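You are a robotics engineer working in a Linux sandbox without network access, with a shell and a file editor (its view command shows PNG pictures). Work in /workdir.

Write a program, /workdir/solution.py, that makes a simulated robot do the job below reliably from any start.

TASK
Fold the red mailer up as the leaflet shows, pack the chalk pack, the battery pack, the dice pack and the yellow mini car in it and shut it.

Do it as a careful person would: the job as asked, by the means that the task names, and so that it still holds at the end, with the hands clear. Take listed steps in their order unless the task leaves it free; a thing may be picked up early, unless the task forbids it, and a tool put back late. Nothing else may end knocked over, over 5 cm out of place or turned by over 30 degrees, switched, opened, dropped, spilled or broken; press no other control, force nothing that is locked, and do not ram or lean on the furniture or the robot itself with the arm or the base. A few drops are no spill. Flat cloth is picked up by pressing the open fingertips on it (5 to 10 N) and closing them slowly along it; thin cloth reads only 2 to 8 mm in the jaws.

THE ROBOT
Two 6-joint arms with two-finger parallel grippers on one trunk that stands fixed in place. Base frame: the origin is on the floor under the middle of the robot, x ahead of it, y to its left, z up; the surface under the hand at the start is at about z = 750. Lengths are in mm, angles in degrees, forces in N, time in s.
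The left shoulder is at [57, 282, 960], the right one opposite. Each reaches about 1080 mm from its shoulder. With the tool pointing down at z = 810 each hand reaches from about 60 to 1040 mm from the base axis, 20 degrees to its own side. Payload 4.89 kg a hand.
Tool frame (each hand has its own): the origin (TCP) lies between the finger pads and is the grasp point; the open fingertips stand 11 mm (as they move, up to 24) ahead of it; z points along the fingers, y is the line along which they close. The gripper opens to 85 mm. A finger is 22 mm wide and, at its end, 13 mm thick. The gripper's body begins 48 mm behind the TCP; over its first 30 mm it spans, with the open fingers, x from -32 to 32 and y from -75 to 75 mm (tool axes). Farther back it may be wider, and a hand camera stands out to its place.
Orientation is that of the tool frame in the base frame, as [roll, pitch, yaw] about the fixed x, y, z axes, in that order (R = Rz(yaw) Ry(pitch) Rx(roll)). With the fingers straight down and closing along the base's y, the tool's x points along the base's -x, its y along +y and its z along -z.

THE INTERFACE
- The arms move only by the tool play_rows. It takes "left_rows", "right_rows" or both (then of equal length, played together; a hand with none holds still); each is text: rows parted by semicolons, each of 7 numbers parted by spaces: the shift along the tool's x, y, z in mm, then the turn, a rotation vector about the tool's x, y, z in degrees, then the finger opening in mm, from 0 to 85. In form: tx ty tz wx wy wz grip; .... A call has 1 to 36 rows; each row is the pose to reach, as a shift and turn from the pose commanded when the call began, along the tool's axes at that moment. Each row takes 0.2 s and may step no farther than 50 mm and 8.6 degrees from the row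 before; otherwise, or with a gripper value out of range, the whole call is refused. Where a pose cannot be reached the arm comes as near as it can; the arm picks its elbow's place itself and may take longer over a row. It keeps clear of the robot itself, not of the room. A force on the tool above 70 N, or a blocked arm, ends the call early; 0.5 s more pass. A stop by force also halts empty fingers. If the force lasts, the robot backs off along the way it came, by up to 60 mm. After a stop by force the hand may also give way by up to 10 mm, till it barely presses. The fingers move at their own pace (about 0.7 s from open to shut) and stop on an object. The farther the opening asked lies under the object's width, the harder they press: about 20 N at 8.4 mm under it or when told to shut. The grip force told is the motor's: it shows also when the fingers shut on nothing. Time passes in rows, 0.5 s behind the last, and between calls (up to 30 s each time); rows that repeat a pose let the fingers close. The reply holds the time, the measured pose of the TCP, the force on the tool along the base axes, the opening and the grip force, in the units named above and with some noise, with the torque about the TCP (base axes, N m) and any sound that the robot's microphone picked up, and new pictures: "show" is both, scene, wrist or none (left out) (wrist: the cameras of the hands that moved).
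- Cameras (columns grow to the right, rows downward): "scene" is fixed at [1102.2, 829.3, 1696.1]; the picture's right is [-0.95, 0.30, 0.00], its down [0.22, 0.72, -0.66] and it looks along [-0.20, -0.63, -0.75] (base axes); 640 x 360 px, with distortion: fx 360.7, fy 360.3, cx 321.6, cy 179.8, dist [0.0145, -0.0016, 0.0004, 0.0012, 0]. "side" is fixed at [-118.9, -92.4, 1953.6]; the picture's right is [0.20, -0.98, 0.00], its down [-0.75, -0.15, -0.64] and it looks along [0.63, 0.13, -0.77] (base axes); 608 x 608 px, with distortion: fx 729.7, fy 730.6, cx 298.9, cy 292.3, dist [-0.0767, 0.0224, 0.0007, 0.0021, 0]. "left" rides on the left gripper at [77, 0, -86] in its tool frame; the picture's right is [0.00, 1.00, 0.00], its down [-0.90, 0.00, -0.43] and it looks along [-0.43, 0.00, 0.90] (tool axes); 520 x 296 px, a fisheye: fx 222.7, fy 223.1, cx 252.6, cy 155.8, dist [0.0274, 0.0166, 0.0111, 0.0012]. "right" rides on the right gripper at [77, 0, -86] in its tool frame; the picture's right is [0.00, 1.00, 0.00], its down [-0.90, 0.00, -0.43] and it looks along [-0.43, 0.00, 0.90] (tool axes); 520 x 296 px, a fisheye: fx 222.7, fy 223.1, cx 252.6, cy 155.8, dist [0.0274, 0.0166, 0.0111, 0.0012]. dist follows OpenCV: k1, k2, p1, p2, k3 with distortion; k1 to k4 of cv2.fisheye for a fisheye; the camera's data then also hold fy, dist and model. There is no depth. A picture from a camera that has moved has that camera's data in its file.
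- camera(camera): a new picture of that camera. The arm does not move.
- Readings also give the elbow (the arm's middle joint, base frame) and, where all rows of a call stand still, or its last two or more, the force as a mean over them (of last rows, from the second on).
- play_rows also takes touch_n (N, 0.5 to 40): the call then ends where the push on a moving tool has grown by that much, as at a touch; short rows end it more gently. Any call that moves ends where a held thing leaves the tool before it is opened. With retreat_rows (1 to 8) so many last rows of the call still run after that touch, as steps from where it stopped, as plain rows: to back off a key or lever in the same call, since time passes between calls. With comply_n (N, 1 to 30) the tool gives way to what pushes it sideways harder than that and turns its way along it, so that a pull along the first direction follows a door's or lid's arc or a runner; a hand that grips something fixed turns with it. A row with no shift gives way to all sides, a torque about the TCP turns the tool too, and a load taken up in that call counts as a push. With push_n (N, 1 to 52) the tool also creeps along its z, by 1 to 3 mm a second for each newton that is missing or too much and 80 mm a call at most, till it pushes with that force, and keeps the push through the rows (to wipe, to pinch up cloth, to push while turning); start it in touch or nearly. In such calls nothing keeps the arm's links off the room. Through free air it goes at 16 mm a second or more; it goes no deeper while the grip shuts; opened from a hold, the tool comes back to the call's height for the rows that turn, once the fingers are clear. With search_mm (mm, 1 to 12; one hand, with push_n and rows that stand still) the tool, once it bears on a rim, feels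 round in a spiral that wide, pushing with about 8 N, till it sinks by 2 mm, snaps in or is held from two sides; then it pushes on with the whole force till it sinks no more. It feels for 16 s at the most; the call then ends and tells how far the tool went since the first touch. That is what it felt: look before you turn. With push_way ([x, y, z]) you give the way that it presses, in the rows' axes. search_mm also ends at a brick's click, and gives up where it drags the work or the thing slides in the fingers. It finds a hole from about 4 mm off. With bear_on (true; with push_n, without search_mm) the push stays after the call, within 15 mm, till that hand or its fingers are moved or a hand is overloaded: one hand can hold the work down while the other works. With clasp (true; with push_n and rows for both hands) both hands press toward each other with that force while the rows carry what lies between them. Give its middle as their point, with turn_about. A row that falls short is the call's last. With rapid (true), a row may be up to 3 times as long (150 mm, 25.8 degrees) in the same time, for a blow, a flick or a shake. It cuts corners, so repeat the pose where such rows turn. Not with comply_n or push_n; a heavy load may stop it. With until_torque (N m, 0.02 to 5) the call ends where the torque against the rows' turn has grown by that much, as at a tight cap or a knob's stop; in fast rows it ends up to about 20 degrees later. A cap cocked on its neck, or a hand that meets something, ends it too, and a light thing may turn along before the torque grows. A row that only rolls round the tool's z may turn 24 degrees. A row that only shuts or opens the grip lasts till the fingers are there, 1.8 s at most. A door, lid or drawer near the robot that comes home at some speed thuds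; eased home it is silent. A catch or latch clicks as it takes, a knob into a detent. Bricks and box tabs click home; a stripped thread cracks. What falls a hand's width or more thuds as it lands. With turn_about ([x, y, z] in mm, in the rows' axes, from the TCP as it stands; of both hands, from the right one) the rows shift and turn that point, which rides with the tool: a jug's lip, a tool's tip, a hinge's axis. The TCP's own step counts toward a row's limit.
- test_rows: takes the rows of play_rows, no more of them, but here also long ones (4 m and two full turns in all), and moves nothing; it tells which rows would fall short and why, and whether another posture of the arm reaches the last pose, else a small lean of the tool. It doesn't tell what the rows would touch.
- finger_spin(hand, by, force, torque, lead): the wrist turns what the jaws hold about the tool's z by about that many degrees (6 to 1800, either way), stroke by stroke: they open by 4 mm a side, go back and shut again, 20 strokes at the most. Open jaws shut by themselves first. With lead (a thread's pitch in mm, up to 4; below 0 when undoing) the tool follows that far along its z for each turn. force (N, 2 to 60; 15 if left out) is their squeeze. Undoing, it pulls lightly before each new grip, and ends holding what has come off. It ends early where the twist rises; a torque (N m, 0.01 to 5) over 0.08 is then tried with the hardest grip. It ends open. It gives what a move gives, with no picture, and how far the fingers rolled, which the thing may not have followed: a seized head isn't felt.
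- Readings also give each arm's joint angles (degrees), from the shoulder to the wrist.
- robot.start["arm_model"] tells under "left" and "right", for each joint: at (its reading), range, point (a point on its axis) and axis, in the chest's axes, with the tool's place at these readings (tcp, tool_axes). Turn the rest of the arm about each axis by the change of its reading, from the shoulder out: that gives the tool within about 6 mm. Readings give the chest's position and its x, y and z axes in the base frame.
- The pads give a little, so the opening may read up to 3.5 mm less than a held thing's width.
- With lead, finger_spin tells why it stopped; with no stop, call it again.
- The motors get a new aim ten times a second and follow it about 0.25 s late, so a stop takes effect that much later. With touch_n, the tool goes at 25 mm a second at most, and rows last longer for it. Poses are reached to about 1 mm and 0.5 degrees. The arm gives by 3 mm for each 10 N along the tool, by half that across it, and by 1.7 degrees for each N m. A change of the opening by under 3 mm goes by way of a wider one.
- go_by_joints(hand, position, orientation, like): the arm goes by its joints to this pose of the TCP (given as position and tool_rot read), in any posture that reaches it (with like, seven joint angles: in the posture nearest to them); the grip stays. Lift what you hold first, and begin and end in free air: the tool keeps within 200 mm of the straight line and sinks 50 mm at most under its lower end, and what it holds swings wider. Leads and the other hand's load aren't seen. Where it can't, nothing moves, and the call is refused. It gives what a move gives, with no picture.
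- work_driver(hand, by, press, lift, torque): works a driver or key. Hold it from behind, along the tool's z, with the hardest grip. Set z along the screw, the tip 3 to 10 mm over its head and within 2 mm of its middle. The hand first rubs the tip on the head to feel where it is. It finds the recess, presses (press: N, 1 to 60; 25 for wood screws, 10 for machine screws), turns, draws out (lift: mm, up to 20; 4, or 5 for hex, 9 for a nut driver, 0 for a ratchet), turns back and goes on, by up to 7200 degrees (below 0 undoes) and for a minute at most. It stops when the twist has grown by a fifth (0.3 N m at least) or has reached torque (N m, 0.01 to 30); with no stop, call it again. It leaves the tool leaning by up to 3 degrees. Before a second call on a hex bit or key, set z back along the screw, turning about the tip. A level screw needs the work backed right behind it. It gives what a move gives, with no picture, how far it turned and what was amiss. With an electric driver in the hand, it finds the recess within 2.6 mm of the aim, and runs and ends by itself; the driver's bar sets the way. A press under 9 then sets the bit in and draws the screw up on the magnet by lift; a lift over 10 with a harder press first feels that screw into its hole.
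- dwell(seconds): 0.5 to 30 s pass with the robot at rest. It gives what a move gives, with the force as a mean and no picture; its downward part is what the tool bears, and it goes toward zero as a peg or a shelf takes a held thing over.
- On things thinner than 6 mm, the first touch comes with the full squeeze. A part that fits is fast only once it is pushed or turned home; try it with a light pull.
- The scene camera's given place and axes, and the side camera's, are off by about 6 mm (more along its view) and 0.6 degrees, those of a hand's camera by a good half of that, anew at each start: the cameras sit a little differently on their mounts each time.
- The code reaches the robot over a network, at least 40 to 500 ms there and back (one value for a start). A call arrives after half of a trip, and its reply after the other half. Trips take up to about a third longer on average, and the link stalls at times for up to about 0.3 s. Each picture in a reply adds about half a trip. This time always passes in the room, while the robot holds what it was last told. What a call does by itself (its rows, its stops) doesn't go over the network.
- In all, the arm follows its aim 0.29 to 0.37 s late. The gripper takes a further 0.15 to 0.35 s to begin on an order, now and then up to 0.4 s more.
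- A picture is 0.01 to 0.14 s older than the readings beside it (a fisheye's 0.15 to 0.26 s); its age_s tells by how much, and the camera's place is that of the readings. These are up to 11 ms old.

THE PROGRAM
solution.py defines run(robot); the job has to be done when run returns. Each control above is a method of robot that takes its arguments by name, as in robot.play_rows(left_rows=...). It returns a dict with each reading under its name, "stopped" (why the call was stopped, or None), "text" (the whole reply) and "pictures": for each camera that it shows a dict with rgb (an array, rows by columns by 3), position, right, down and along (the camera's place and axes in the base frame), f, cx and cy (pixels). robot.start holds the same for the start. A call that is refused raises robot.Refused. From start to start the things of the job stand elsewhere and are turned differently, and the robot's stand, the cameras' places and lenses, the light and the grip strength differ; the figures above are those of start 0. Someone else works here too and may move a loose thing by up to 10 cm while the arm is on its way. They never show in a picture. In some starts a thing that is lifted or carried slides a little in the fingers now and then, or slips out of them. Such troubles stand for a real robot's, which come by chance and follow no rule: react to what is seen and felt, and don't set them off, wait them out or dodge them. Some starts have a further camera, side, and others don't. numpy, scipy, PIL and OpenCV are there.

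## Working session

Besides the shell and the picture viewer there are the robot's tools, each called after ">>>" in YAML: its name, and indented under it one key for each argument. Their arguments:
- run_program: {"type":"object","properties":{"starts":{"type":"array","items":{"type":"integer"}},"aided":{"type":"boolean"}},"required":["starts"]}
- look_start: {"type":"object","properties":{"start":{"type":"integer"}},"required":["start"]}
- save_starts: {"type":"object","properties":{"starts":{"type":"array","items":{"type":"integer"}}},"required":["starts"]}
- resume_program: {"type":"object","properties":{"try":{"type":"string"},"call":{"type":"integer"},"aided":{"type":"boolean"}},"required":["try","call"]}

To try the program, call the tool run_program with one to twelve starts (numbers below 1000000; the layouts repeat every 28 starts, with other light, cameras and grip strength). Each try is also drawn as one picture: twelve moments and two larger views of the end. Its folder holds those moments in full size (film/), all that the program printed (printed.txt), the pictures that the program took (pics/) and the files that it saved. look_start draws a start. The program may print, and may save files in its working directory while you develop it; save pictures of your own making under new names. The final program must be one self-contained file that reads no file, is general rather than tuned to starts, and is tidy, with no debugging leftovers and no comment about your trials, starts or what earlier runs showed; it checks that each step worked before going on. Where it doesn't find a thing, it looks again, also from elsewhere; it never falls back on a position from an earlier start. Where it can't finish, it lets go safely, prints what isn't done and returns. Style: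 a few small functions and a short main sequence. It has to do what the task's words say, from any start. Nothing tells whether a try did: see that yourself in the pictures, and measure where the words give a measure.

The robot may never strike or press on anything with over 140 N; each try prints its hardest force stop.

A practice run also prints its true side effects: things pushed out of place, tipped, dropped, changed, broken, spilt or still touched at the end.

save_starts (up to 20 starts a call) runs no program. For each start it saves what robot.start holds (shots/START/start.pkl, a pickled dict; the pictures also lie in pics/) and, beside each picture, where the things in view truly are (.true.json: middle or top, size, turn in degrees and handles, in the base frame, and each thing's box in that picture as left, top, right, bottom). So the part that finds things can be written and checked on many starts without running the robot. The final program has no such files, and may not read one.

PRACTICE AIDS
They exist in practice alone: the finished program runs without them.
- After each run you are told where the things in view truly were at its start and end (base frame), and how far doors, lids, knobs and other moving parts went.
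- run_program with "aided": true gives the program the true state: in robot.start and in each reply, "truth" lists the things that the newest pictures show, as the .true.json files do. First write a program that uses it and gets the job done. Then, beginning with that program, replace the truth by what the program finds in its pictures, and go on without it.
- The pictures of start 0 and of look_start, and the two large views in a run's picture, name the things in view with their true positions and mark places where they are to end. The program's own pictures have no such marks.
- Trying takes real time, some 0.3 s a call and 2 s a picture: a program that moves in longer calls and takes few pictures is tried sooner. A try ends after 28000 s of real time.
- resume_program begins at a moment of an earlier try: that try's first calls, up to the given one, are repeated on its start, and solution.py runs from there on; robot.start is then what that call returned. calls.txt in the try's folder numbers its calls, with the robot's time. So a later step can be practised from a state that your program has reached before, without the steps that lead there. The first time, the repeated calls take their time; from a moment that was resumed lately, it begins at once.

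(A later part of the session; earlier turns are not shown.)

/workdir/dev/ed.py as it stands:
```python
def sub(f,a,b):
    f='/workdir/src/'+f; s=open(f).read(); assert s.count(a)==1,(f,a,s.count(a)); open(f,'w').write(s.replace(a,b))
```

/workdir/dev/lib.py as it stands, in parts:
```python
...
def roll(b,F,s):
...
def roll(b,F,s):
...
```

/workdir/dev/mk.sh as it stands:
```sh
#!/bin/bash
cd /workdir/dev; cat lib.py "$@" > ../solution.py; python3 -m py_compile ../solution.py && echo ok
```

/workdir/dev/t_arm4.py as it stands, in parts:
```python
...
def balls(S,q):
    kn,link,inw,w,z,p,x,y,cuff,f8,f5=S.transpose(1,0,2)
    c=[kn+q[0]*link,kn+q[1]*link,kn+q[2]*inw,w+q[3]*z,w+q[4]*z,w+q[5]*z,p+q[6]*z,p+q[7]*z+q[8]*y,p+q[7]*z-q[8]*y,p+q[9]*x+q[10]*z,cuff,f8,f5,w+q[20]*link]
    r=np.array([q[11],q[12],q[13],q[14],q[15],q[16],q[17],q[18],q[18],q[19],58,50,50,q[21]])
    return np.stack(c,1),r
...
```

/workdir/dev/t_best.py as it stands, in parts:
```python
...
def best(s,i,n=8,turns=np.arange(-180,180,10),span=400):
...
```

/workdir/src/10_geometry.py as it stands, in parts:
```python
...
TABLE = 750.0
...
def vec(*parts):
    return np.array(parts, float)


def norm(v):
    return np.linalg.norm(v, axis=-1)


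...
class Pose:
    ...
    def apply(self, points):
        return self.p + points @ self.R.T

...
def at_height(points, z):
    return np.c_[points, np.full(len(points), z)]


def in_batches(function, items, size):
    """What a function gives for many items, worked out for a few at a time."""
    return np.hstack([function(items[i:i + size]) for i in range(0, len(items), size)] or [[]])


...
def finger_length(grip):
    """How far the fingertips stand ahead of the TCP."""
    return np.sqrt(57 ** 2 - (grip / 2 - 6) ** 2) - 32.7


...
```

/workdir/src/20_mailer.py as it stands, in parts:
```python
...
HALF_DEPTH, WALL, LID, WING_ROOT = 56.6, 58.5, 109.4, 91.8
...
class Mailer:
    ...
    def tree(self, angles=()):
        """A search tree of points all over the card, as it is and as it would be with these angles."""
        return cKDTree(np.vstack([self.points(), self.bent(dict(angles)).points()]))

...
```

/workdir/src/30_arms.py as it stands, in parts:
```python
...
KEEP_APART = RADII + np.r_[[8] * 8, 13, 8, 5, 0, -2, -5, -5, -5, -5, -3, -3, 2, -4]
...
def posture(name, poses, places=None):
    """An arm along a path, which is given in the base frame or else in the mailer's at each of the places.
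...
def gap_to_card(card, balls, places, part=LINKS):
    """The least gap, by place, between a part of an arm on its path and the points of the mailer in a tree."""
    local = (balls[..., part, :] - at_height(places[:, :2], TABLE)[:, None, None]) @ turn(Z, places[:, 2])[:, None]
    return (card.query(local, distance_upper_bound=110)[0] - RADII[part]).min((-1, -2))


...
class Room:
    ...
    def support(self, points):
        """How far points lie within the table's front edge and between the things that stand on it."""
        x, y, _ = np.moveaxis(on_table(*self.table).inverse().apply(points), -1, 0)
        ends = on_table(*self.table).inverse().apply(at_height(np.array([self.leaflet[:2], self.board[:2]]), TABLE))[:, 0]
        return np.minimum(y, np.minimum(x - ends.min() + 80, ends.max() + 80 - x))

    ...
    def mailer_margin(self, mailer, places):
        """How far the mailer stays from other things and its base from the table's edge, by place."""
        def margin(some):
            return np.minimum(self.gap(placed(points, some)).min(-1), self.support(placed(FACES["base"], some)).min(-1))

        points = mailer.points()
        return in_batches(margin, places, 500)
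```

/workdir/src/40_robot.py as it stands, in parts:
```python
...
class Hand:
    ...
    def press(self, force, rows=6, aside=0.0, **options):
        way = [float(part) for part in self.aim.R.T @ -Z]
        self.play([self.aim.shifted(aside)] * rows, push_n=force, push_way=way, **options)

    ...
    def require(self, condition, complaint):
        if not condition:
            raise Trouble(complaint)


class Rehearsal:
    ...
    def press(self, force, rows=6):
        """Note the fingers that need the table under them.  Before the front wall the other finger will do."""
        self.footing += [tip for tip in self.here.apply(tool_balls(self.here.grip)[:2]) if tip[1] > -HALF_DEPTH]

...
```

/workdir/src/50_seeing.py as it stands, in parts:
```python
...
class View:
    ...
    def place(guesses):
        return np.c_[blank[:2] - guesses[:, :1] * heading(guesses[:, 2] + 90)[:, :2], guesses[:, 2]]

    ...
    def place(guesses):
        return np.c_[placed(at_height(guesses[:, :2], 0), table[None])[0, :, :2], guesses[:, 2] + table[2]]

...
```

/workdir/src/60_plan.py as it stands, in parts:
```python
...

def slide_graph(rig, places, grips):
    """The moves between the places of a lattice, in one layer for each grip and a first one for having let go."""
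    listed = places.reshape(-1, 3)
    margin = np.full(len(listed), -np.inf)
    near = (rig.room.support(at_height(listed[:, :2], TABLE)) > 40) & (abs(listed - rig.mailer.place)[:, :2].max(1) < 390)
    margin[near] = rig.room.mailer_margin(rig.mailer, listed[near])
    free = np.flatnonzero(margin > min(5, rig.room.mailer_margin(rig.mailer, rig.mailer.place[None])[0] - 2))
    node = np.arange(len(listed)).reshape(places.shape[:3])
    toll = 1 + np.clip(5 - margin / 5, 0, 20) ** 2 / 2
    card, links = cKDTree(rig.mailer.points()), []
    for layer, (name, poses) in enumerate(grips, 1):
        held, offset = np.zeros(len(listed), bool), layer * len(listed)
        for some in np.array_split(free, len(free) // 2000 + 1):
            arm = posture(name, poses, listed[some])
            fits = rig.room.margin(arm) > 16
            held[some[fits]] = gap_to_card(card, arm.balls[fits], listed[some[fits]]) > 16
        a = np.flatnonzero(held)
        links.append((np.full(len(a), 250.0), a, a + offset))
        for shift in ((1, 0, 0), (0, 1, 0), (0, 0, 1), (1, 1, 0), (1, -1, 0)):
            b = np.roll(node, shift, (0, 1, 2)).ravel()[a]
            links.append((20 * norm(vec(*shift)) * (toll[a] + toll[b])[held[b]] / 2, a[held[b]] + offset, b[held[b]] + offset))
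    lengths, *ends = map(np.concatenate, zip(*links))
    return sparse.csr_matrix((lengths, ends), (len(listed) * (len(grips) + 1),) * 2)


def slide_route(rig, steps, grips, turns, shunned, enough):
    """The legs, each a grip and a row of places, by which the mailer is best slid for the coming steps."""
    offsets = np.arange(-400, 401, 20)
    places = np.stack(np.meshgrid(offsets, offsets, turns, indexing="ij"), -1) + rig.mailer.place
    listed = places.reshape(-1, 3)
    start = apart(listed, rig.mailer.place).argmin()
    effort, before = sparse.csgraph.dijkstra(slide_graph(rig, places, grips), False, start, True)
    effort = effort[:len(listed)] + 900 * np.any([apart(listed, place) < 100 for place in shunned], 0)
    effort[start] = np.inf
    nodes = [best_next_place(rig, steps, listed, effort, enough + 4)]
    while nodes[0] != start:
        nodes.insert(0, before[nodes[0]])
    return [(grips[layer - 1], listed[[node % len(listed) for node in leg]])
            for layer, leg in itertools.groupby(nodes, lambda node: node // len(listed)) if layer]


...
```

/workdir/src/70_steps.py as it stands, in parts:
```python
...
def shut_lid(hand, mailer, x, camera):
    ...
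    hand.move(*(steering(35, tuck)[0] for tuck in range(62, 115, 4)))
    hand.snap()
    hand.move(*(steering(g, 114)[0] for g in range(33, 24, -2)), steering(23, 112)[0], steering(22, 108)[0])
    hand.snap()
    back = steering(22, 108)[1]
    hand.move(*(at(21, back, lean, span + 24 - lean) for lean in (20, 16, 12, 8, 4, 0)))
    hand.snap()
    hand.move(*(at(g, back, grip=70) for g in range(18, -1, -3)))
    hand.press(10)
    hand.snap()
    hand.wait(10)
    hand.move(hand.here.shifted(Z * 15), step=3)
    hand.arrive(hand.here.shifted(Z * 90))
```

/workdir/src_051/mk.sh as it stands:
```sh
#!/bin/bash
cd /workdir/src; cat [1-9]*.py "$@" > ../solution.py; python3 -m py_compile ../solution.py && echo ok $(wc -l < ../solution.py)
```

View /workdir/pics/s.png

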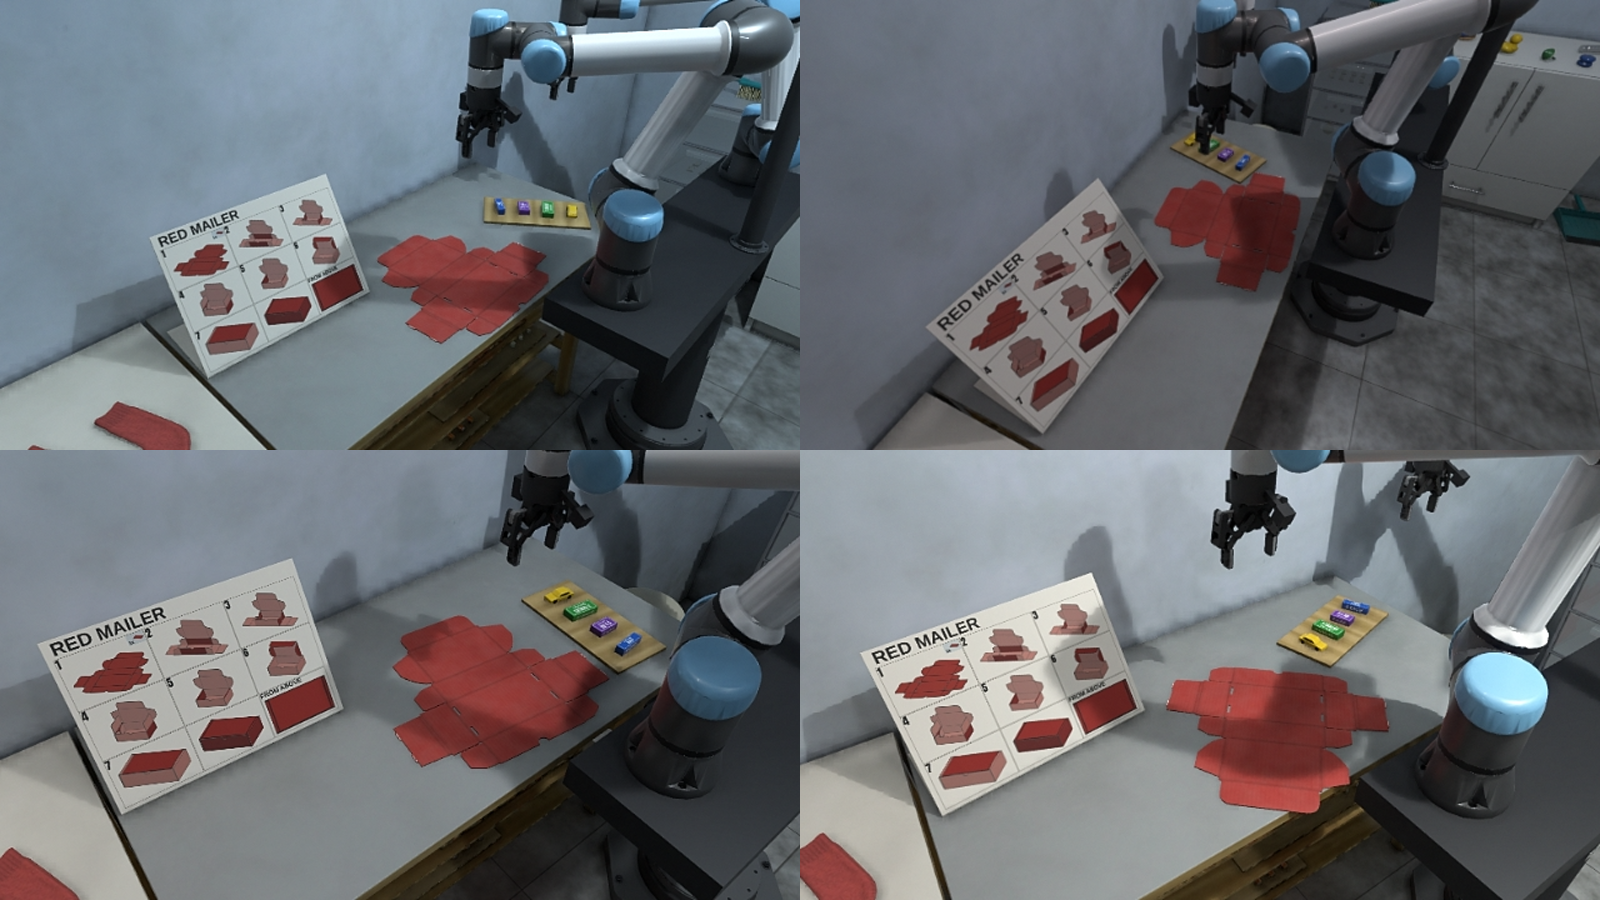

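```bash
cd /workdir/dev; cat > /tmp/t.py <<'E'
import sys; sys.path.insert(0,'/workdir/dev')
from t_best import *
s=int(sys.argv[1])
for i in (1,2,3,4,5,6,7,8,9,14): best(s,i,2,np.arange(-180,180,15),240)
E
OMP_NUM_THREADS=1 python3 /tmp/t.py 14 > /tmp/o14 & OMP_NUM_THREADS=1 python3 /tmp/t.py 2 > /tmp/o2; wait; cut -c1-150 /tmp/o14; grep -A1 start /tmp/o2 | grep -v '^--' | cut -c1-70
```

```text
start 14 fold the back wall 450 places; >12: 1
  [440. 417.  -8.] 14 way 8 left W slack 21 room 55 card 42 foot 142 | H slack 75 room 18 card inf | gap 19 | clear 14
  [480. 457.  37.] 10 way 6 left W slack 89 room 20 card 10 foot 239 | H slack 41 room 33 card inf | gap 33 | clear 11
start 14 fold the front wall 2239 places; >12: 4
  [340. 397.  82.] 15 way 0 left W slack 17 room 54 card 15 foot 140 | H slack 159 room 56 card inf | gap 22 | clear 15
  [340. 497.  97.] 13 way 0 left W slack 25 room 24 card 13 foot 140 | H slack 75 room 79 card inf | gap 17 | clear 18
start 14 fold the right ears 2370 places; >12: 27
  [360. 577. -68.] 22 way 1 right W slack 32 room 22 card inf foot 160 | H slack 45 room 65 card inf | gap 39 | clear 55
  [320. 357.  82.] 20 way 0 left W slack 51 room 27 card inf foot 120 | H slack 182 room 42 card inf | gap 52 | clear 20
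start 14 fold the left ears 2516 places; >12: 30
  [380. 577.  97.] 32 way 5 right W slack 53 room 32 card inf foot 180 | H slack 100 room 63 card 35 | gap 41 | clear 51
  [320. 537. 112.] 27 way 5 right W slack 40 room 27 card inf foot 120 | H slack 43 room 48 card 42 | gap 40 | clear 29
start 14 roll the left side wall 2693 places; >12: 29
  [ 360.  317. -113.] 23 way 0 left W slack 31 room 42 card inf foot 160 | H slack 181 room 37 card inf | gap 25 | clear 23
  [360. 377.  82.] 21 way 1 right W slack 131 room 34 card inf foot 45 | H slack 30 room 88 card 37 | gap 23 | clear 21
start 14 roll the right side wall 3764 places; >12: 129
  [ 380.  377. -113.] 24 way 5 right W slack 125 room 24 card inf foot 61 | H slack 29 room 88 card inf | gap 25 | clear 28
  [380. 437.  82.] 24 way 0 left W slack 39 room 33 card 24 foot 180 | H slack 87 room 37 card inf | gap 27 | clear 32
start 14 fold the right lid wing 5172 places; >12: 533
  [ 440.  497. -113.] 32 way 1 right W slack 125 room 43 card inf foot 240 | H slack 88 room 88 card 47 | gap 32 | clear 70
  [ 520.  537. -113.] 32 way 1 right W slack 69 room 55 card inf foot 320 | H slack 140 room 67 card 46 | gap 32 | clear 46
start 14 fold the left lid wing 5208 places; >12: 59
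  [320. 257. -98.] 32 way 0 left W slack 137 room 37 card inf foot 120 | H slack 188 room 41 card 35 | gap 32 | clear 35
  [320. 377. -83.] 32 way 0 left W slack 134 room 41 card inf foot 120 | H slack 53 room 59 card 42 | gap 32 | clear 45
start 14 crease the tuck flap 5212 places; >12: 52
  [520. 417.  67.] 18 way 0 left W slack 49 room 84 card inf foot 320 | H slack 36 room 30 card inf | gap 18 | clear 34
  [480. 437. -83.] 18 way 4 left W slack 34 room 52 card inf foot 280 | H slack 32 room 30 card inf | gap 18 | clear 36
start 14 shut the lid 5212 places; >12: 830
  [580. 537. -83.] 40 way 0 left W slack 77 room 59 card inf foot 377 | H slack 60 room 48 card inf | gap 53 | clear 40
  [380. 597. 112.] 40 way 6 left W slack 41 room 46 card inf foot 180 | H slack 62 room 73 card inf | gap 92 | clear 61
start 2 fold the back wall 1183 places; >12: 14
  [485. 489.  18.] 22 way 10 left W slack 22 room 33 card 56 foot 105 
start 2 fold the front wall 3305 places; >12: 11
  [345. 509. 108.] 19 way 0 left W slack 26 room 36 card 19 foot 145 |
start 2 fold the right ears 3431 places; >12: 20
  [365. 589. -72.] 25 way 1 right W slack 37 room 27 card inf foot 165
start 2 fold the left ears 3564 places; >12: 15
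  [405. 609.  93.] 21 way 1 right W slack 31 room 21 card inf foot 205
start 2 roll the left side wall 3731 places; >12: 10
  [565. 389. -57.] 17 way 4 left W slack 77 room 55 card inf foot 236 
start 2 roll the right side wall 4888 places; >12: 138
  [425. 449.  78.] 24 way 0 left W slack 72 room 32 card 24 foot 225 |
start 2 fold the right lid wing 6287 places; >12: 488
  [ 545.  509. -117.] 32 way 1 right W slack 89 room 53 card inf foot 
start 2 fold the left lid wing 6313 places; >12: 52
  [325. 389. -87.] 32 way 0 left W slack 148 room 72 card inf foot 125
start 2 crease the tuck flap 6309 places; >12: 13
  [465. 449.  78.] 18 way 0 left W slack 32 room 88 card inf foot 265 
start 2 shut the lid 6308 places; >12: 823
  [ 465.  609. -102.] 40 way 2 left W slack 49 room 64 card inf foot 2
```

```bash
cd /workdir/dev; python3 - <<'E'
from ed import sub
s=open('/workdir/src/60_plan.py').read()
a=s.index('def slide_graph'); b=s.index('def slide_route')
s=s[:a]+'''def grip_margin(rig, grip, places):
    """How far an arm with this grip on the mailer stays from its limits, the room and the mailer, by place."""
    def margin(some):
        arm = posture(*grip, some)
        room = rig.room.margin(arm)
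        fits = room > -20
        room[fits] = np.minimum(room[fits], gap_to_card(card, arm.balls[fits], some[fits]))
        return room

    card = rig.mailer.tree()
    return in_batches(margin, places, 2000)


def slide_graph(rig, places, grips, enough):
    """The moves between the places of a lattice, in one layer for each grip and a first one for having let go.

    Mailer and arm have to keep a margin, unless they have less of it already; tight places cost more.
    """
    listed, here = places.reshape(-1, 3), rig.mailer.place[None]
    clear = np.full(len(listed), -np.inf)
    near = (rig.room.support(at_height(listed[:, :2], TABLE)) > 40) & (abs(listed - here)[:, :2].max(1) < 390)
    clear[near] = rig.room.mailer_margin(rig.mailer, listed[near])
    free = clear > min(enough / 2, rig.room.mailer_margin(rig.mailer, here)[0] - 2)
    wanted = min(8 + enough, max(grip_margin(rig, grip, here)[0] for grip in grips) - 3)
    node, links = np.arange(len(listed)).reshape(places.shape[:3]), []
    for layer, grip in enumerate(grips, 1):
        margin, offset = np.full(len(listed), -np.inf), layer * len(listed)
        margin[free] = grip_margin(rig, grip, listed[free])
        held, toll = margin > max(wanted, -15), 1 + np.clip(5 - np.minimum(clear, margin) / 5, 0, 20) ** 2 / 2
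        a = np.flatnonzero(held)
        links.append((np.full(len(a), 250.0), a, a + offset))
        for shift in ((1, 0, 0), (0, 1, 0), (0, 0, 1), (1, 1, 0), (1, -1, 0)):
            b = np.roll(node, shift, (0, 1, 2)).ravel()[a]
            links.append((20 * norm(vec(*shift)) * (toll[a] + toll[b])[held[b]] / 2, a[held[b]] + offset, b[held[b]] + offset))
    lengths, *ends = map(np.concatenate, zip(*links))
    return sparse.csr_matrix((lengths, ends), (len(listed) * (len(grips) + 1),) * 2)


'''+s[b:]
open('/workdir/src/60_plan.py','w').write(s)
sub('60_plan.py','slide_graph(rig, places, grips), False','slide_graph(rig, places, grips, enough), False')
sub('70_steps.py','''    hand.press(10)
''','''    hand.press(10)
    hand.require(hand.here.apply(Z * finger_length(70))[2] < WALL + 11, "the lid does not go down")
''')
E
grep -h "shut_lid:160[0-9]" ../runs/052_start{53,32,59}/trace.txt | cut -c1-130 | awk 'NR<=6 || NR>100' | head -8
export OMP_NUM_THREADS=1; (python3 t_plan.py 0 1 3 4 5 6 7 8 9 10 11 12 > /tmp/p1 2>&1 & python3 t_plan.py 13 15 16 17 18 19 20 21 22 23 24 25 26 27 > /tmp/p2 2>&1; wait); cat /tmp/p1 /tmp/p2 | sed 's/->\[[^]]*\]/>/g; s/ edge [0-9]*//; s/ mem.*//' | cut -c1-260
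```

```text
762 1542 shut_lid:1600 *L [ 39.5 -43.4 84.4] F[-0.5 -0.4 0.5] g69.9 R [111.7 -5. 43.7] F[ 0.2 -0.6 39.1] g41.2 
767 1546 shut_lid:1602 *L [ 39.4 -48.5 61.5] F[-0.3 -0.5 2.6] g70.6 R [111.7 -5. 43.7] F[-0.2 -0.6 38.7] g41.2 
768 1548 shut_lid:1603 *L [ 39.2 -47.4 57.8] F[-0.2 0.5 8.6] g70.8 R [111.8 -4.9 43.7] F[-0.7 0.8 39.2] g41.2 
773 1560 shut_lid:1605 L [ 39.2 -47.5 57.8] F[1.2 0.4 9.3] g70.8 R [111.7 -5.1 43.7] F[-0.8 0.9 40.1] g41.2 
774 1562 shut_lid:1606 *L [ 39.6 -48.6 68.5] F[ 0.7 0.1 -0.6] g70.1 R [111.7 -5.1 43.7] F[-0.8 0.3 39. ] g41.2 
775 1564 shut_lid:1607 *L [ 38.9 -47.1 159. ] F[ 0.3 -0.2 -0.2] g70.1 R [111.7 -5.1 43.7] F[-0.1 -0.3 39.3] g41.2 
0 [ 789.  228. -135.] 0l40 > 1r33 2l24 > 3r24 4l40 5l40 6r33 > 7r32 > 8l18 9l16 10l36 11l36 12l36 13l36 14l36 cpu 43 sim 898
1 [ 664.  185. -135.] 0l40 1r33 2l29 3r24 > 4l40 5l22 6r37 7r32 8l32 9l18 10r26 11r26 12r26 13r26 14l40 cpu 15 sim 817
3 [756.  66. -38.] 0r32 + > 1l33 2l29 > 3r21 4l34 5l14 6r26 7r24 > 8l32 9l18 10r40 11r40 12r40 13r40 14l38 cpu 32 sim 873
4 [ 695.  305. -160.] 0l40 1r26 > 2l16 3r14 4l13 5l13 > 6r40 7r22 > 8l24 9l18 10l30 11l30 12l30 13l30 14l34 cpu 44 sim 890
5 [ 695.  159. -129.] 0l40 1r15 2l29 > 3r26 4l30 5l25 6r40 7r28 > 8l32 9l18 10r40 11r40 12r40 13r40 14l40 cpu 39 sim 832
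6 [ 764.   57. -167.] 0l40 > 1r33 2l29 3r40 > 4l40 5l40 6r35 7r32 > 8l32 9r18 10r14 11r14 12r14 13r14 14r40 cpu 38 sim 858
7 [ 758.  291. -118.] 0l40 > 1l33 2l29 > 3r28 4l39 5l16 > 6r30 7r32 > 8l32 9l18 > 10l40 11l40 12l40 13l40 14l40 cpu 88 sim 941
8 [ 667.  158. -141.] 0l40 1r33 2l29 3r26 > 4l40 5l40 6r40 7r32 > 8l32 9l18 10r40 11r40 12r40 13r40 14l40 cpu 27 sim 819
9 [ 736.  168. -152.] 0l40 1r33 2l13 3r13 > 4l40 5l40 6r40 7r32 > 8l32 9l18 10l40 11l40 12l40 13l40 14r40 cpu 31 sim 859
10 [ 785.  123. -152.] 0l40 1r22 2l22 3r40 > 4l40 5l38 6r26 7r32 > 8l32 > 9l18 10r40 11r40 12r40 13r40 14l40 cpu 45 sim 877
11 [354. 506. -97.] > 0l26 + !1 no clear way for the right hand !1 no clear way for the right hand !1 no clear way for the right hand !1 no clear way for the right hand !1 no clear way for the right hand !1 no clear way for the right hand !1 no clear way for t
12 [431. 515.  48.] > 0l25 > 1l19 > !2 no clear way for the left hand !2 no clear way for the left hand !2 no clear way for the left hand !2 no clear way for the left hand !2 no clear way for the left hand !2 no clear way for the left hand !2 no clear way for 
13 [ 818.  261. -141.] 0l40 > 1l17 2l23 > 3r40 > 4l40 5l36 6r33 > 7r32 !8 there is no room for it > 8l10 > 9l17 10l40 11r40 12r40 13r40 14l36 cpu 66 sim 967
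15 [ 757.  290. -166.] 0l40 > 1r33 2l29 3r15 > 4l40 5l40 6r36 7r32 > 8l32 9l18 10r40 11r40 12r40 13r40 14r40 cpu 38 sim 860
16 [ 670.  102. -140.] 0l40 1r33 2l29 > 3r17 4l17 5l21 6r40 7r30 > 8l32 9l18 10r40 11r40 12r40 13r40 14l40 cpu 28 sim 827
17 [ 673.  151. -114.] 0l40 > 1r33 2l28 3r32 4l40 5l21 6r40 7r32 > 8l32 9l18 10r40 11r40 12r40 13r40 14r40 cpu 40 sim 842
18 [ 703.  134. -102.] 0r40 > 1l33 2l29 > 3r32 4l40 5l39 6r26 7r24 > 8l32 9l18 10l40 11l40 12l40 13l40 14l40 cpu 33 sim 886
19 [ 685.   70. -166.] 0l40 1r10 > 2l29 3r40 4l40 5l40 6r40 7r32 > 8l32 9l18 10r40 11r40 12r40 13r40 14l40 cpu 42 sim 830
20 [ 729.  109. -137.] 0l40 1r33 2l29 3r40 > 4l37 5l23 6r31 7r32 > 8l32 9r18 10r40 11r40 12r38 13r40 14r40 cpu 34 sim 835
21 [ 688.  191. -161.] 0l40 1r12 > 2l29 3r32 4l40 5l31 6r26 7r32 > 8l32 9l18 10r40 11r40 12r40 13r40 14r40 cpu 33 sim 831
22 [ 708.   74. -133.] 0l40 > 1r33 2l29 3r31 4l40 5l37 6r40 7r32 > 8l32 9r18 10r40 11r40 12r40 13r40 14r40 cpu 23 sim 836
23 [ 760.  352. -149.] 0l18 + > 1l21 2r29 > 3r31 4l35 5l37 6r33 > 7r32 > 8l14 9l18 10l18 11l18 12l18 13l18 14l16 cpu 56 sim 937
24 [ 736.  209. -154.] 0l40 1r33 > 2l29 3r30 4l22 5l21 6r26 7r32 > 8l32 9l16 10l40 11l40 12l40 13l40 14l40 cpu 27 sim 851
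25 [ 799.  218. -150.] 0l40 1r13 2l11 3r40 > 4l40 5l36 6r40 7r32 > 8l32 9r18 > 10r40 11r40 12r40 13r40 14r40 cpu 30 sim 882
26 [ 743.  236. -121.] 0l40 > 1r29 2l29 3r20 > 4l40 5l40 6r40 7r32 > 8l19 9l13 10r40 11r40 12r40 13r40 14l21 cpu 36 sim 861
27 [ 769.  239. -146.] 0l40 1r11 2l16 > 3r28 4l37 5l15 6r15 > 7r31 8l30 9l18 10r18 11r18 12r18 13r18 14r40 cpu 26 sim 842
```

```bash
cd /workdir/dev; python3 - <<'E'
from ed import sub
sub('70_steps.py','< WALL + 11, "the lid does not go down"','< WALL + 4, "the lid does not go down"')
E
cd ../src; ./mk.sh dev.py; cd ..
```

```text
ok 1979
```

>>> run_program:
  starts: [6,9,10,15,41,79]
  aided: true

```text
start 6: the program ran to its end; ended at 1671 s after 722 calls; force stops 0; side effects: none; picture: runs/054_start6/film.png
truly, at the start (base frame, mm): red mailer middle [764.0, 57.0, 751.0], turned -167.0 degrees; chalk pack middle [639.0, -378.0, 767.0], turned -6.0 degrees; red mailer inside top [764.0, 53.0, 753.0], turned -167.0 degrees; battery pack middle [642.0, -308.0, 767.0], turned 1.0 degrees; dice pack middle [646.0, -238.0, 768.0], turned 7.0 degrees; yellow mini car middle [636.0, -448.0, 769.0], turned -9.0 degrees; red mailer right inner wall middle [571.0, 11.0, 751.0], turned to 0.0 degrees (shut 90.0, open 0.0); red mailer right wall top middle [602.0, 18.0, 751.0], turned to 0.0 degrees (shut 90.0, open 0.0); red mailer right outer wall middle [634.0, 26.0, 751.0], turned to -0.0 degrees (shut 90.0, open 0.0); red mailer right front ear middle [622.0, 110.0, 751.0], turned to -0.0 degrees (shut 90.0, open 0.0); red mailer right back ear middle [662.0, -54.0, 751.0], turned to 0.0 degrees (shut 90.0, open 0.0); red mailer front wall middle [744.0, 140.0, 751.0], turned to 0.0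 degrees (shut 90.0, open 0.0); red mailer right lid wing middle [693.0, -136.0, 751.0], turned to 0.0 degrees (shut 90.0, open 0.0); goods board middle [641.0, -343.0, 754.0], turned -3.0 degrees; red mailer back wall middle [784.0, -27.0, 751.0], turned to -0.0 degrees (shut 90.0, open 0.0); red mailer lid middle [803.0, -109.0, 751.0], turned to -0.0 degrees (shut 90.0, open 0.0)
truly, at the end (base frame, mm): red mailer right wall top middle [598.0, -41.0, 810.0], turned to 93.3 degrees (shut 90.0, open 0.0); red mailer right lid wing middle [606.0, -34.0, 787.0], turned to 94.9 degrees (shut 90.0, open 0.0); red mailer right outer wall middle [595.0, -43.0, 781.0], turned to 89.5 degrees (shut 90.0, open 0.0); red mailer lid middle [673.0, 26.0, 808.0], turned to 91.1 degrees (shut 90.0, open 0.0); red mailer right inner wall middle [601.0, -38.0, 781.0], turned to 86.0 degrees (shut 90.0, open 0.0); red mailer front wall middle [635.0, 69.0, 781.0], turned to 89.1 degrees (shut 90.0, open 0.0); red mailer left wall top middle [748.0, 92.0, 811.0], turned to 90.0 degrees (shut 90.0, open 0.0); red mailer back wall middle [710.0, -16.0, 781.0], turned to 91.3 degrees (shut 90.0, open 0.0); red mailer left inner wall middle [745.0, 90.0, 782.0], turned to 89.3 degrees (shut 90.0, open 0.0); red mailer left outer wall middle [750.0, 95.0, 781.0], turned to 89.5 degrees (shut 90.0, open 0.0); goods board middle [641.0, -343.0, 754.0], turned -3.0 degrees
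truly, parts that move: red mailer right inner wall turns from 90 (shut) to 0 (open) degrees: 0 at the start, -0.2 to 108.1 on the way, 86 at the end; red mailer right wall top turns from 90 (shut) to 0 (open) degrees: 0 at the start, -0.2 to 97.9 on the way, 93.3 at the end; red mailer right outer wall turns from 90 (shut) to 0 (open) degrees: -0 at the start, -0 to 90.5 on the way, 89.5 at the end; red mailer right front ear turns from 90 (shut) to 0 (open) degrees: -0 at the start, -69.5 to 159.4 on the way, 90 at the end; red mailer right back ear turns from 90 (shut) to 0 (open) degrees: 0 at the start, -55.4 to 145.8 on the way, 90 at the end; red mailer front wall turns from 90 (shut) to 0 (open) degrees: 0 at the start, 0 to 158.2 on the way, 89.1 at the end; red mailer right lid wing turns from 90 (shut) to 0 (open) degrees: 0 at the start, 0 to 158.7 on the way, 94.9 at the end; red mailer back wall turns from 90 (shut) to 0 (open) degrees: -0 at the start, -0 to 153.8 on the way, 91.3 at the end
The mailer is folded, packed and shut.

start 9: the program ran to its end; ended at 1414 s after 708 calls; force stops 0; side effects: none; picture: runs/054_start9/film.png
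truly, at the start (base frame, mm): red mailer middle [736.0, 168.0, 751.0], turned -152.0 degrees; chalk pack middle [512.0, -197.0, 767.0], turned 113.0 degrees; red mailer inside top [738.0, 165.0, 753.0], turned -152.0 degrees; battery pack middle [449.0, -228.0, 767.0], turned 119.0 degrees; dice pack middle [386.0, -258.0, 768.0], turned 126.0 degrees; yellow mini car middle [575.0, -166.0, 769.0], turned 110.0 degrees; red mailer right front ear middle [586.0, 183.0, 751.0], turned to -0.0 degrees (shut 90.0, open 0.0); red mailer right wall top middle [590.0, 89.0, 751.0], turned to 0.0 degrees (shut 90.0, open 0.0); red mailer right inner wall middle [562.0, 74.0, 751.0], turned to 0.0 degrees (shut 90.0, open 0.0); red mailer right outer wall middle [619.0, 105.0, 751.0], turned to -0.0 degrees (shut 90.0, open 0.0); goods board middle [481.0, -212.0, 754.0], turned 116.0 degrees; red mailer front wall middle [695.0, 243.0, 751.0], turned to 0.0 degrees (shut 90.0, open 0.0); red mailer right back ear middle [666.0, 34.0, 751.0], turned to 0.0 degrees (shut 90.0, open 0.0); red mailer back wall middle [777.0, 92.0, 751.0], turned to -0.0 degrees (shut 90.0, open 0.0); red mailer right lid wing middle [717.0, -37.0, 751.0], turned to 0.0 degrees (shut 90.0, open 0.0); red mailer left front ear middle [805.0, 302.0, 751.0], turned to -0.0 degrees (shut 90.0, open 0.0)
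truly, at the end (base frame, mm): red mailer left wall top middle [599.0, 165.0, 810.0], turned to 93.3 degrees (shut 90.0, open 0.0); red mailer right wall top middle [654.0, -28.0, 811.0], turned to 88.6 degrees (shut 90.0, open 0.0); red mailer left lid wing middle [603.0, 154.0, 787.0], turned to 96.2 degrees (shut 90.0, open 0.0); red mailer left outer wall middle [598.0, 168.0, 781.0], turned to 89.5 degrees (shut 90.0, open 0.0); red mailer left inner wall middle [600.0, 161.0, 781.0], turned to 86.0 degrees (shut 90.0, open 0.0); red mailer lid middle [627.0, 68.0, 808.0], turned to 91.1 degrees (shut 90.0, open 0.0); red mailer right lid wing middle [651.0, -18.0, 787.0], turned to 97.3 degrees (shut 90.0, open 0.0); red mailer right inner wall middle [653.0, -25.0, 782.0], turned to 90.7 degrees (shut 90.0, open 0.0); red mailer right outer wall middle [655.0, -32.0, 781.0], turned to 89.5 degrees (shut 90.0, open 0.0); red mailer front wall middle [572.0, 53.0, 781.0], turned to 89.1 degrees (shut 90.0, open 0.0); red mailer back wall middle [680.0, 83.0, 781.0], turned to 91.3 degrees (shut 90.0, open 0.0); goods board middle [481.0, -212.0, 754.0], turned 116.0 degrees
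truly, parts that move: red mailer right front ear turns from 90 (shut) to 0 (open) degrees: -0 at the start, -68.2 to 154.6 on the way, 89.5 at the end; red mailer right wall top turns from 90 (shut) to 0 (open) degrees: 0 at the start, -0.2 to 98.2 on the way, 88.6 at the end; red mailer right inner wall turns from 90 (shut) to 0 (open) degrees: 0 at the start, -0.2 to 109.4 on the way, 90.7 at the end; red mailer right outer wall turns from 90 (shut) to 0 (open) degrees: -0 at the start, -0 to 90.4 on the way, 89.5 at the end; red mailer front wall turns from 90 (shut) to 0 (open) degrees: 0 at the start, 0 to 157.8 on the way, 89.1 at the end; red mailer right back ear turns from 90 (shut) to 0 (open) degrees: 0 at the start, -70.7 to 142.8 on the way, 89.4 at the end; red mailer back wall turns from 90 (shut) to 0 (open) degrees: -0 at the start, -0 to 158.6 on the way, 91.3 at the end; red mailer right lid wing turns from 90 (shut) to 0 (open) degrees: 0 at the start, 0 to 162.6 on the way, 97.3 at the end
The mailer is folded, packed and shut.

start 10: the program ran to its end; ended at 1322 s after 682 calls; force stops 0; side effects: none; picture: runs/054_start10/film.png
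truly, at the start (base frame, mm): red mailer middle [785.0, 123.0, 751.0], turned -152.0 degrees; chalk pack middle [753.0, -309.0, 767.0], turned 31.0 degrees; red mailer inside top [787.0, 120.0, 753.0], turned -152.0 degrees; battery pack middle [714.0, -251.0, 767.0], turned 37.0 degrees; dice pack middle [674.0, -193.0, 768.0], turned 44.0 degrees; yellow mini car middle [792.0, -367.0, 769.0], turned 28.0 degrees; red mailer right front ear middle [635.0, 139.0, 751.0], turned to -0.0 degrees (shut 90.0, open 0.0); red mailer right inner wall middle [611.0, 30.0, 751.0], turned to 0.0 degrees (shut 90.0, open 0.0); red mailer right wall top middle [639.0, 45.0, 751.0], turned to 0.0 degrees (shut 90.0, open 0.0); red mailer right outer wall middle [668.0, 61.0, 751.0], turned to -0.0 degrees (shut 90.0, open 0.0); goods board middle [733.0, -280.0, 754.0], turned 34.0 degrees; red mailer front wall middle [745.0, 199.0, 751.0], turned to 0.0 degrees (shut 90.0, open 0.0); red mailer right back ear middle [715.0, -10.0, 751.0], turned to 0.0 degrees (shut 90.0, open 0.0); red mailer back wall middle [826.0, 47.0, 751.0], turned to -0.0 degrees (shut 90.0, open 0.0); red mailer right lid wing middle [766.0, -81.0, 751.0], turned to 0.0 degrees (shut 90.0, open 0.0); red mailer left front ear middle [855.0, 257.0, 751.0], turned to -0.0 degrees (shut 90.0, open 0.0)
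truly, at the end (base frame, mm): red mailer left wall top middle [586.0, -20.0, 810.0], turned to 92.9 degrees (shut 90.0, open 0.0); red mailer left lid wing middle [594.0, -13.0, 787.0], turned to 97.4 degrees (shut 90.0, open 0.0); red mailer left outer wall middle [583.0, -22.0, 781.0], turned to 89.5 degrees (shut 90.0, open 0.0); red mailer left inner wall middle [589.0, -18.0, 781.0], turned to 86.4 degrees (shut 90.0, open 0.0); red mailer lid middle [667.0, 39.0, 808.0], turned to 91.1 degrees (shut 90.0, open 0.0); red mailer back wall middle [634.0, 84.0, 781.0], turned to 91.3 degrees (shut 90.0, open 0.0); red mailer front wall middle [700.0, -7.0, 781.0], turned to 89.1 degrees (shut 90.0, open 0.0); red mailer right wall top middle [748.0, 98.0, 810.0], turned to 91.3 degrees (shut 90.0, open 0.0); red mailer right inner wall middle [745.0, 95.0, 781.0], turned to 88.0 degrees (shut 90.0, open 0.0); red mailer right outer wall middle [751.0, 100.0, 781.0], turned to 89.5 degrees (shut 90.0, open 0.0); goods board middle [733.0, -280.0, 754.0], turned 34.0 degrees
truly, parts that move: red mailer right front ear turns from 90 (shut) to 0 (open) degrees: -0 at the start, -70.2 to 153.1 on the way, 89.5 at the end; red mailer right inner wall turns from 90 (shut) to 0 (open) degrees: 0 at the start, 0 to 108.7 on the way, 88 at the end; red mailer right wall top turns from 90 (shut) to 0 (open) degrees: 0 at the start, 0 to 98.5 on the way, 91.3 at the end; red mailer right outer wall turns from 90 (shut) to 0 (open) degrees: -0 at the start, -0.1 to 90.4 on the way, 89.5 at the end; red mailer front wall turns from 90 (shut) to 0 (open) degrees: 0 at the start, 0 to 158.4 on the way, 89.1 at the end; red mailer right back ear turns from 90 (shut) to 0 (open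) degrees: 0 at the start, -72.7 to 149.7 on the way, 89.5 at the end; red mailer back wall turns from 90 (shut) to 0 (open) degrees: -0 at the start, -0 to 159.2 on the way, 91.3 at the end; red mailer right lid wing turns from 90 (shut) to 0 (open) degrees: 0 at the start, 0 to 162.7 on the way, 93.2 at the end
The mailer is folded, packed and shut.

start 15: the program ran to its end; ended at 1442 s after 752 calls; force stops 0; side effects: none; picture: runs/054_start15/film.png
truly, at the start (base frame, mm): red mailer middle [757.0, 290.0, 751.0], turned -166.0 degrees; chalk pack middle [630.0, -171.0, 767.0], turned 50.0 degrees; red mailer inside top [758.0, 286.0, 753.0], turned -166.0 degrees; battery pack middle [574.0, -129.0, 767.0], turned 56.0 degrees; dice pack middle [518.0, -87.0, 768.0], turned 63.0 degrees; yellow mini car middle [686.0, -213.0, 769.0], turned 47.0 degrees; red mailer right wall top middle [596.0, 250.0, 751.0], turned to 0.0 degrees (shut 90.0, open 0.0); red mailer right inner wall middle [564.0, 243.0, 751.0], turned to 0.0 degrees (shut 90.0, open 0.0); red mailer right outer wall middle [628.0, 258.0, 751.0], turned to -0.0 degrees (shut 90.0, open 0.0); red mailer right front ear middle [615.0, 342.0, 751.0], turned to -0.0 degrees (shut 90.0, open 0.0); red mailer right back ear middle [656.0, 178.0, 751.0], turned to 0.0 degrees (shut 90.0, open 0.0); red mailer front wall middle [736.0, 374.0, 751.0], turned to 0.0 degrees (shut 90.0, open 0.0); red mailer back wall middle [777.0, 207.0, 751.0], turned to -0.0 degrees (shut 90.0, open 0.0); goods board middle [602.0, -150.0, 754.0], turned 53.0 degrees; red mailer right lid wing middle [687.0, 97.0, 751.0], turned to 0.0 degrees (shut 90.0, open 0.0); red mailer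 lid middle [798.0, 125.0, 751.0], turned to -0.0 degrees (shut 90.0, open 0.0)
truly, at the end (base frame, mm): red mailer left wall top middle [565.0, 42.0, 811.0], turned to 88.4 degrees (shut 90.0, open 0.0); red mailer left lid wing middle [572.0, 51.0, 787.0], turned to 98.4 degrees (shut 90.0, open 0.0); red mailer left outer wall middle [563.0, 39.0, 781.0], turned to 89.5 degrees (shut 90.0, open 0.0); red mailer left inner wall middle [568.0, 45.0, 782.0], turned to 90.9 degrees (shut 90.0, open 0.0); red mailer lid middle [624.0, 123.0, 808.0], turned to 91.1 degrees (shut 90.0, open 0.0); red mailer back wall middle [579.0, 155.0, 781.0], turned to 91.3 degrees (shut 90.0, open 0.0); red mailer right wall top middle [684.0, 203.0, 810.0], turned to 95.0 degrees (shut 90.0, open 0.0); red mailer front wall middle [671.0, 89.0, 781.0], turned to 89.1 degrees (shut 90.0, open 0.0); goods board middle [602.0, -150.0, 754.0], turned 53.0 degrees; red mailer right inner wall middle [682.0, 201.0, 781.0], turned to 85.2 degrees (shut 90.0, open 0.0); red mailer right outer wall middle [686.0, 206.0, 781.0], turned to 89.6 degrees (shut 90.0, open 0.0)
truly, parts that move: red mailer right wall top turns from 90 (shut) to 0 (open) degrees: 0 at the start, -0.3 to 98.2 on the way, 95 at the end; red mailer right inner wall turns from 90 (shut) to 0 (open) degrees: 0 at the start, -0.2 to 109.8 on the way, 85.2 at the end; red mailer right outer wall turns from 90 (shut) to 0 (open) degrees: -0 at the start, -0 to 90.4 on the way, 89.6 at the end; red mailer right front ear turns from 90 (shut) to 0 (open) degrees: -0 at the start, -71.4 to 158.4 on the way, 89.6 at the end; red mailer right back ear turns from 90 (shut) to 0 (open) degrees: 0 at the start, -70.1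 to 146.4 on the way, 89.5 at the end; red mailer front wall turns from 90 (shut) to 0 (open) degrees: 0 at the start, 0 to 158.8 on the way, 89.1 at the end; red mailer back wall turns from 90 (shut) to 0 (open) degrees: -0 at the start, -0 to 158.4 on the way, 91.3 at the end; red mailer right lid wing turns from 90 (shut) to 0 (open) degrees: 0 at the start, 0 to 162.6 on the way, 97.4 at the end
crease the tuck flap: the left hand fell short
The mailer is folded, packed and shut.

start 41: the program ran to its end; ended at 1415 s after 754 calls; force stops 0; side effects: none; picture: runs/054_start41/film.png
truly, at the start (base frame, mm): red mailer middle [818.0, 261.0, 751.0], turned -141.0 degrees; chalk pack middle [631.0, -101.0, 767.0], turned 28.0 degrees; red mailer inside top [820.0, 258.0, 753.0], turned -141.0 degrees; battery pack middle [595.0, -42.0, 767.0], turned 35.0 degrees; dice pack middle [558.0, 18.0, 768.0], turned 41.0 degrees; yellow mini car middle [668.0, -161.0, 769.0], turned 26.0 degrees; red mailer right front ear middle [668.0, 248.0, 751.0], turned to -0.0 degrees (shut 90.0, open 0.0); red mailer front wall middle [763.0, 328.0, 751.0], turned to 0.0 degrees (shut 90.0, open 0.0); goods board middle [613.0, -72.0, 754.0], turned 32.0 degrees; red mailer right outer wall middle [715.0, 177.0, 751.0], turned to -0.0 degrees (shut 90.0, open 0.0); red mailer right wall top middle [689.0, 156.0, 751.0], turned to 0.0 degrees (shut 90.0, open 0.0); red mailer right inner wall middle [664.0, 136.0, 751.0], turned to 0.0 degrees (shut 90.0, open 0.0); red mailer left front ear middle [861.0, 406.0, 751.0], turned to -0.0 degrees (shut 90.0, open 0.0); red mailer right back ear middle [775.0, 117.0, 751.0], turned to 0.0 degrees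 (shut 90.0, open 0.0); red mailer left outer wall middle [921.0, 346.0, 751.0], turned to -0.0 degrees (shut 90.0, open 0.0)
truly, at the end (base frame, mm): red mailer middle [694.0, 119.0, 751.0], turned -63.0 degrees; red mailer left wall top middle [648.0, 208.0, 810.0], turned to 92.5 degrees (shut 90.0, open 0.0); red mailer right wall top middle [740.0, 30.0, 810.0], turned to 92.8 degrees (shut 90.0, open 0.0); red mailer left lid wing middle [653.0, 199.0, 787.0], turned to 96.5 degrees (shut 90.0, open 0.0); red mailer left outer wall middle [646.0, 211.0, 781.0], turned to 89.5 degrees (shut 90.0, open 0.0); red mailer left inner wall middle [649.0, 205.0, 781.0], turned to 86.8 degrees (shut 90.0, open 0.0); red mailer lid middle [694.0, 119.0, 808.0], turned to 91.1 degrees (shut 90.0, open 0.0); red mailer front wall middle [643.0, 93.0, 781.0], turned to 89.1 degrees (shut 90.0, open 0.0); red mailer right inner wall middle [738.0, 33.0, 781.0], turned to 86.5 degrees (shut 90.0, open 0.0); red mailer right outer wall middle [741.0, 27.0, 781.0], turned to 89.5 degrees (shut 90.0, open 0.0); goods board middle [613.0, -72.0, 754.0], turned 32.0 degrees; red mailer back wall middle [743.0, 145.0, 781.0], turned to 91.3 degrees (shut 90.0, open 0.0)
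truly, parts that move: red mailer right front ear turns from 90 (shut) to 0 (open) degrees: -0 at the start, -68.1 to 152.5 on the way, 89.5 at the end; red mailer front wall turns from 90 (shut) to 0 (open) degrees: 0 at the start, 0 to 157.7 on the way, 89.1 at the end; red mailer right outer wall turns from 90 (shut) to 0 (open) degrees: -0 at the start, -0 to 90.4 on the way, 89.5 at the end; red mailer right wall top turns from 90 (shut) to 0 (open) degrees: 0 at the start, -0.4 to 98.5 on the way, 92.8 at the end; red mailer right inner wall turns from 90 (shut) to 0 (open) degrees: 0 at the start, -0.3 to 109.7 on the way, 86.5 at the end; red mailer left front ear turns from 90 (shut) to 0 (open) degrees: -0 at the start, -68.1 to 154.2 on the way, 89.5 at the end; red mailer right back ear turns from 90 (shut) to 0 (open) degrees: 0 at the start, -40.1 to 147.1 on the way, 89.5 at the end; red mailer left outer wall turns from 90 (shut) to 0 (open) degrees: -0 at the start, -0 to 90.4 on the way, 89.5 at the end
The mailer is folded, packed and shut.

start 79: the program ran to its end; ended at 1584 s after 870 calls; force stops 0; side effects: none; picture: runs/054_start79/film.png
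truly, at the start (base frame, mm): red mailer middle [760.0, 352.0, 751.0], turned -149.0 degrees; chalk pack middle [403.0, 24.0, 767.0], turned -63.0 degrees; red mailer inside top [762.0, 348.0, 753.0], turned -149.0 degrees; battery pack middle [464.0, 60.0, 767.0], turned -56.0 degrees; dice pack middle [524.0, 95.0, 768.0], turned -50.0 degrees; yellow mini car middle [343.0, -11.0, 769.0], turned -66.0 degrees; goods board middle [433.0, 42.0, 754.0], turned -60.0 degrees; red mailer right front ear middle [610.0, 360.0, 751.0], turned to -0.0 degrees (shut 90.0, open 0.0); red mailer front wall middle [716.0, 425.0, 751.0], turned to 0.0 degrees (shut 90.0, open 0.0); red mailer right wall top middle [618.0, 267.0, 751.0], turned to 0.0 degrees (shut 90.0, open 0.0); red mailer right inner wall middle [590.0, 250.0, 751.0], turned to 0.0 degrees (shut 90.0, open 0.0); red mailer right outer wall middle [646.0, 283.0, 751.0], turned to -0.0 degrees (shut 90.0, open 0.0); red mailer right lid wing middle [750.0, 146.0, 751.0], turned to 0.0 degrees (shut 90.0, open 0.0); red mailer right back ear middle [696.0, 215.0, 751.0], turned to 0.0 degrees (shut 90.0, open 0.0); red mailer left front ear middle [824.0, 488.0, 751.0], turned to -0.0 degrees (shut 90.0, open 0.0)
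truly, at the end (base frame, mm): red mailer left wall top middle [641.0, 337.0, 810.0], turned to 91.3 degrees (shut 90.0, open 0.0); red mailer right wall top middle [711.0, 149.0, 810.0], turned to 93.1 degrees (shut 90.0, open 0.0); red mailer lid middle [677.0, 243.0, 808.0], turned to 91.1 degrees (shut 90.0, open 0.0); red mailer left lid wing middle [646.0, 327.0, 787.0], turned to 98.4 degrees (shut 90.0, open 0.0); red mailer right lid wing middle [708.0, 159.0, 787.0], turned to 96.5 degrees (shut 90.0, open 0.0); red mailer left outer wall middle [640.0, 340.0, 781.0], turned to 89.5 degrees (shut 90.0, open 0.0); red mailer left inner wall middle [643.0, 333.0, 781.0], turned to 88.0 degrees (shut 90.0, open 0.0); red mailer right outer wall middle [712.0, 146.0, 781.0], turned to 89.5 degrees (shut 90.0, open 0.0); red mailer right inner wall middle [710.0, 153.0, 781.0], turned to 86.2 degrees (shut 90.0, open 0.0); red mailer front wall middle [623.0, 223.0, 781.0], turned to 89.1 degrees (shut 90.0, open 0.0); red mailer back wall middle [729.0, 263.0, 781.0], turned to 91.3 degrees (shut 90.0, open 0.0); goods board middle [433.0, 42.0, 754.0], turned -60.0 degrees
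truly, parts that move: red mailer right front ear turns from 90 (shut) to 0 (open) degrees: -0 at the start, -68 to 154.1 on the way, 89.7 at the end; red mailer front wall turns from 90 (shut) to 0 (open) degrees: 0 at the start, 0 to 157.7 on the way, 89.1 at the end; red mailer right wall top turns from 90 (shut) to 0 (open) degrees: 0 at the start, -0.1 to 98.7 on the way, 93.1 at the end; red mailer right inner wall turns from 90 (shut) to 0 (open) degrees: 0 at the start, -0.1 to 108.2 on the way, 86.2 at the end; red mailer right outer wall turns from 90 (shut) to 0 (open) degrees: -0 at the start, -0 to 90.4 on the way, 89.5 at the end; red mailer right lid wing turns from 90 (shut) to 0 (open) degrees: 0 at the start, 0 to 161.5 on the way, 96.5 at the end; red mailer right back ear turns from 90 (shut) to 0 (open) degrees: 0 at the start, -39.6 to 149 on the way, 89.7 at the end; red mailer left front ear turns from 90 (shut) to 0 (open) degrees: -0 at the start, -68 to 148.5 on the way, 89.5 at the end
pack the yellow mini car: the yellow mini car does not stay put
The mailer is folded, packed and shut.
```

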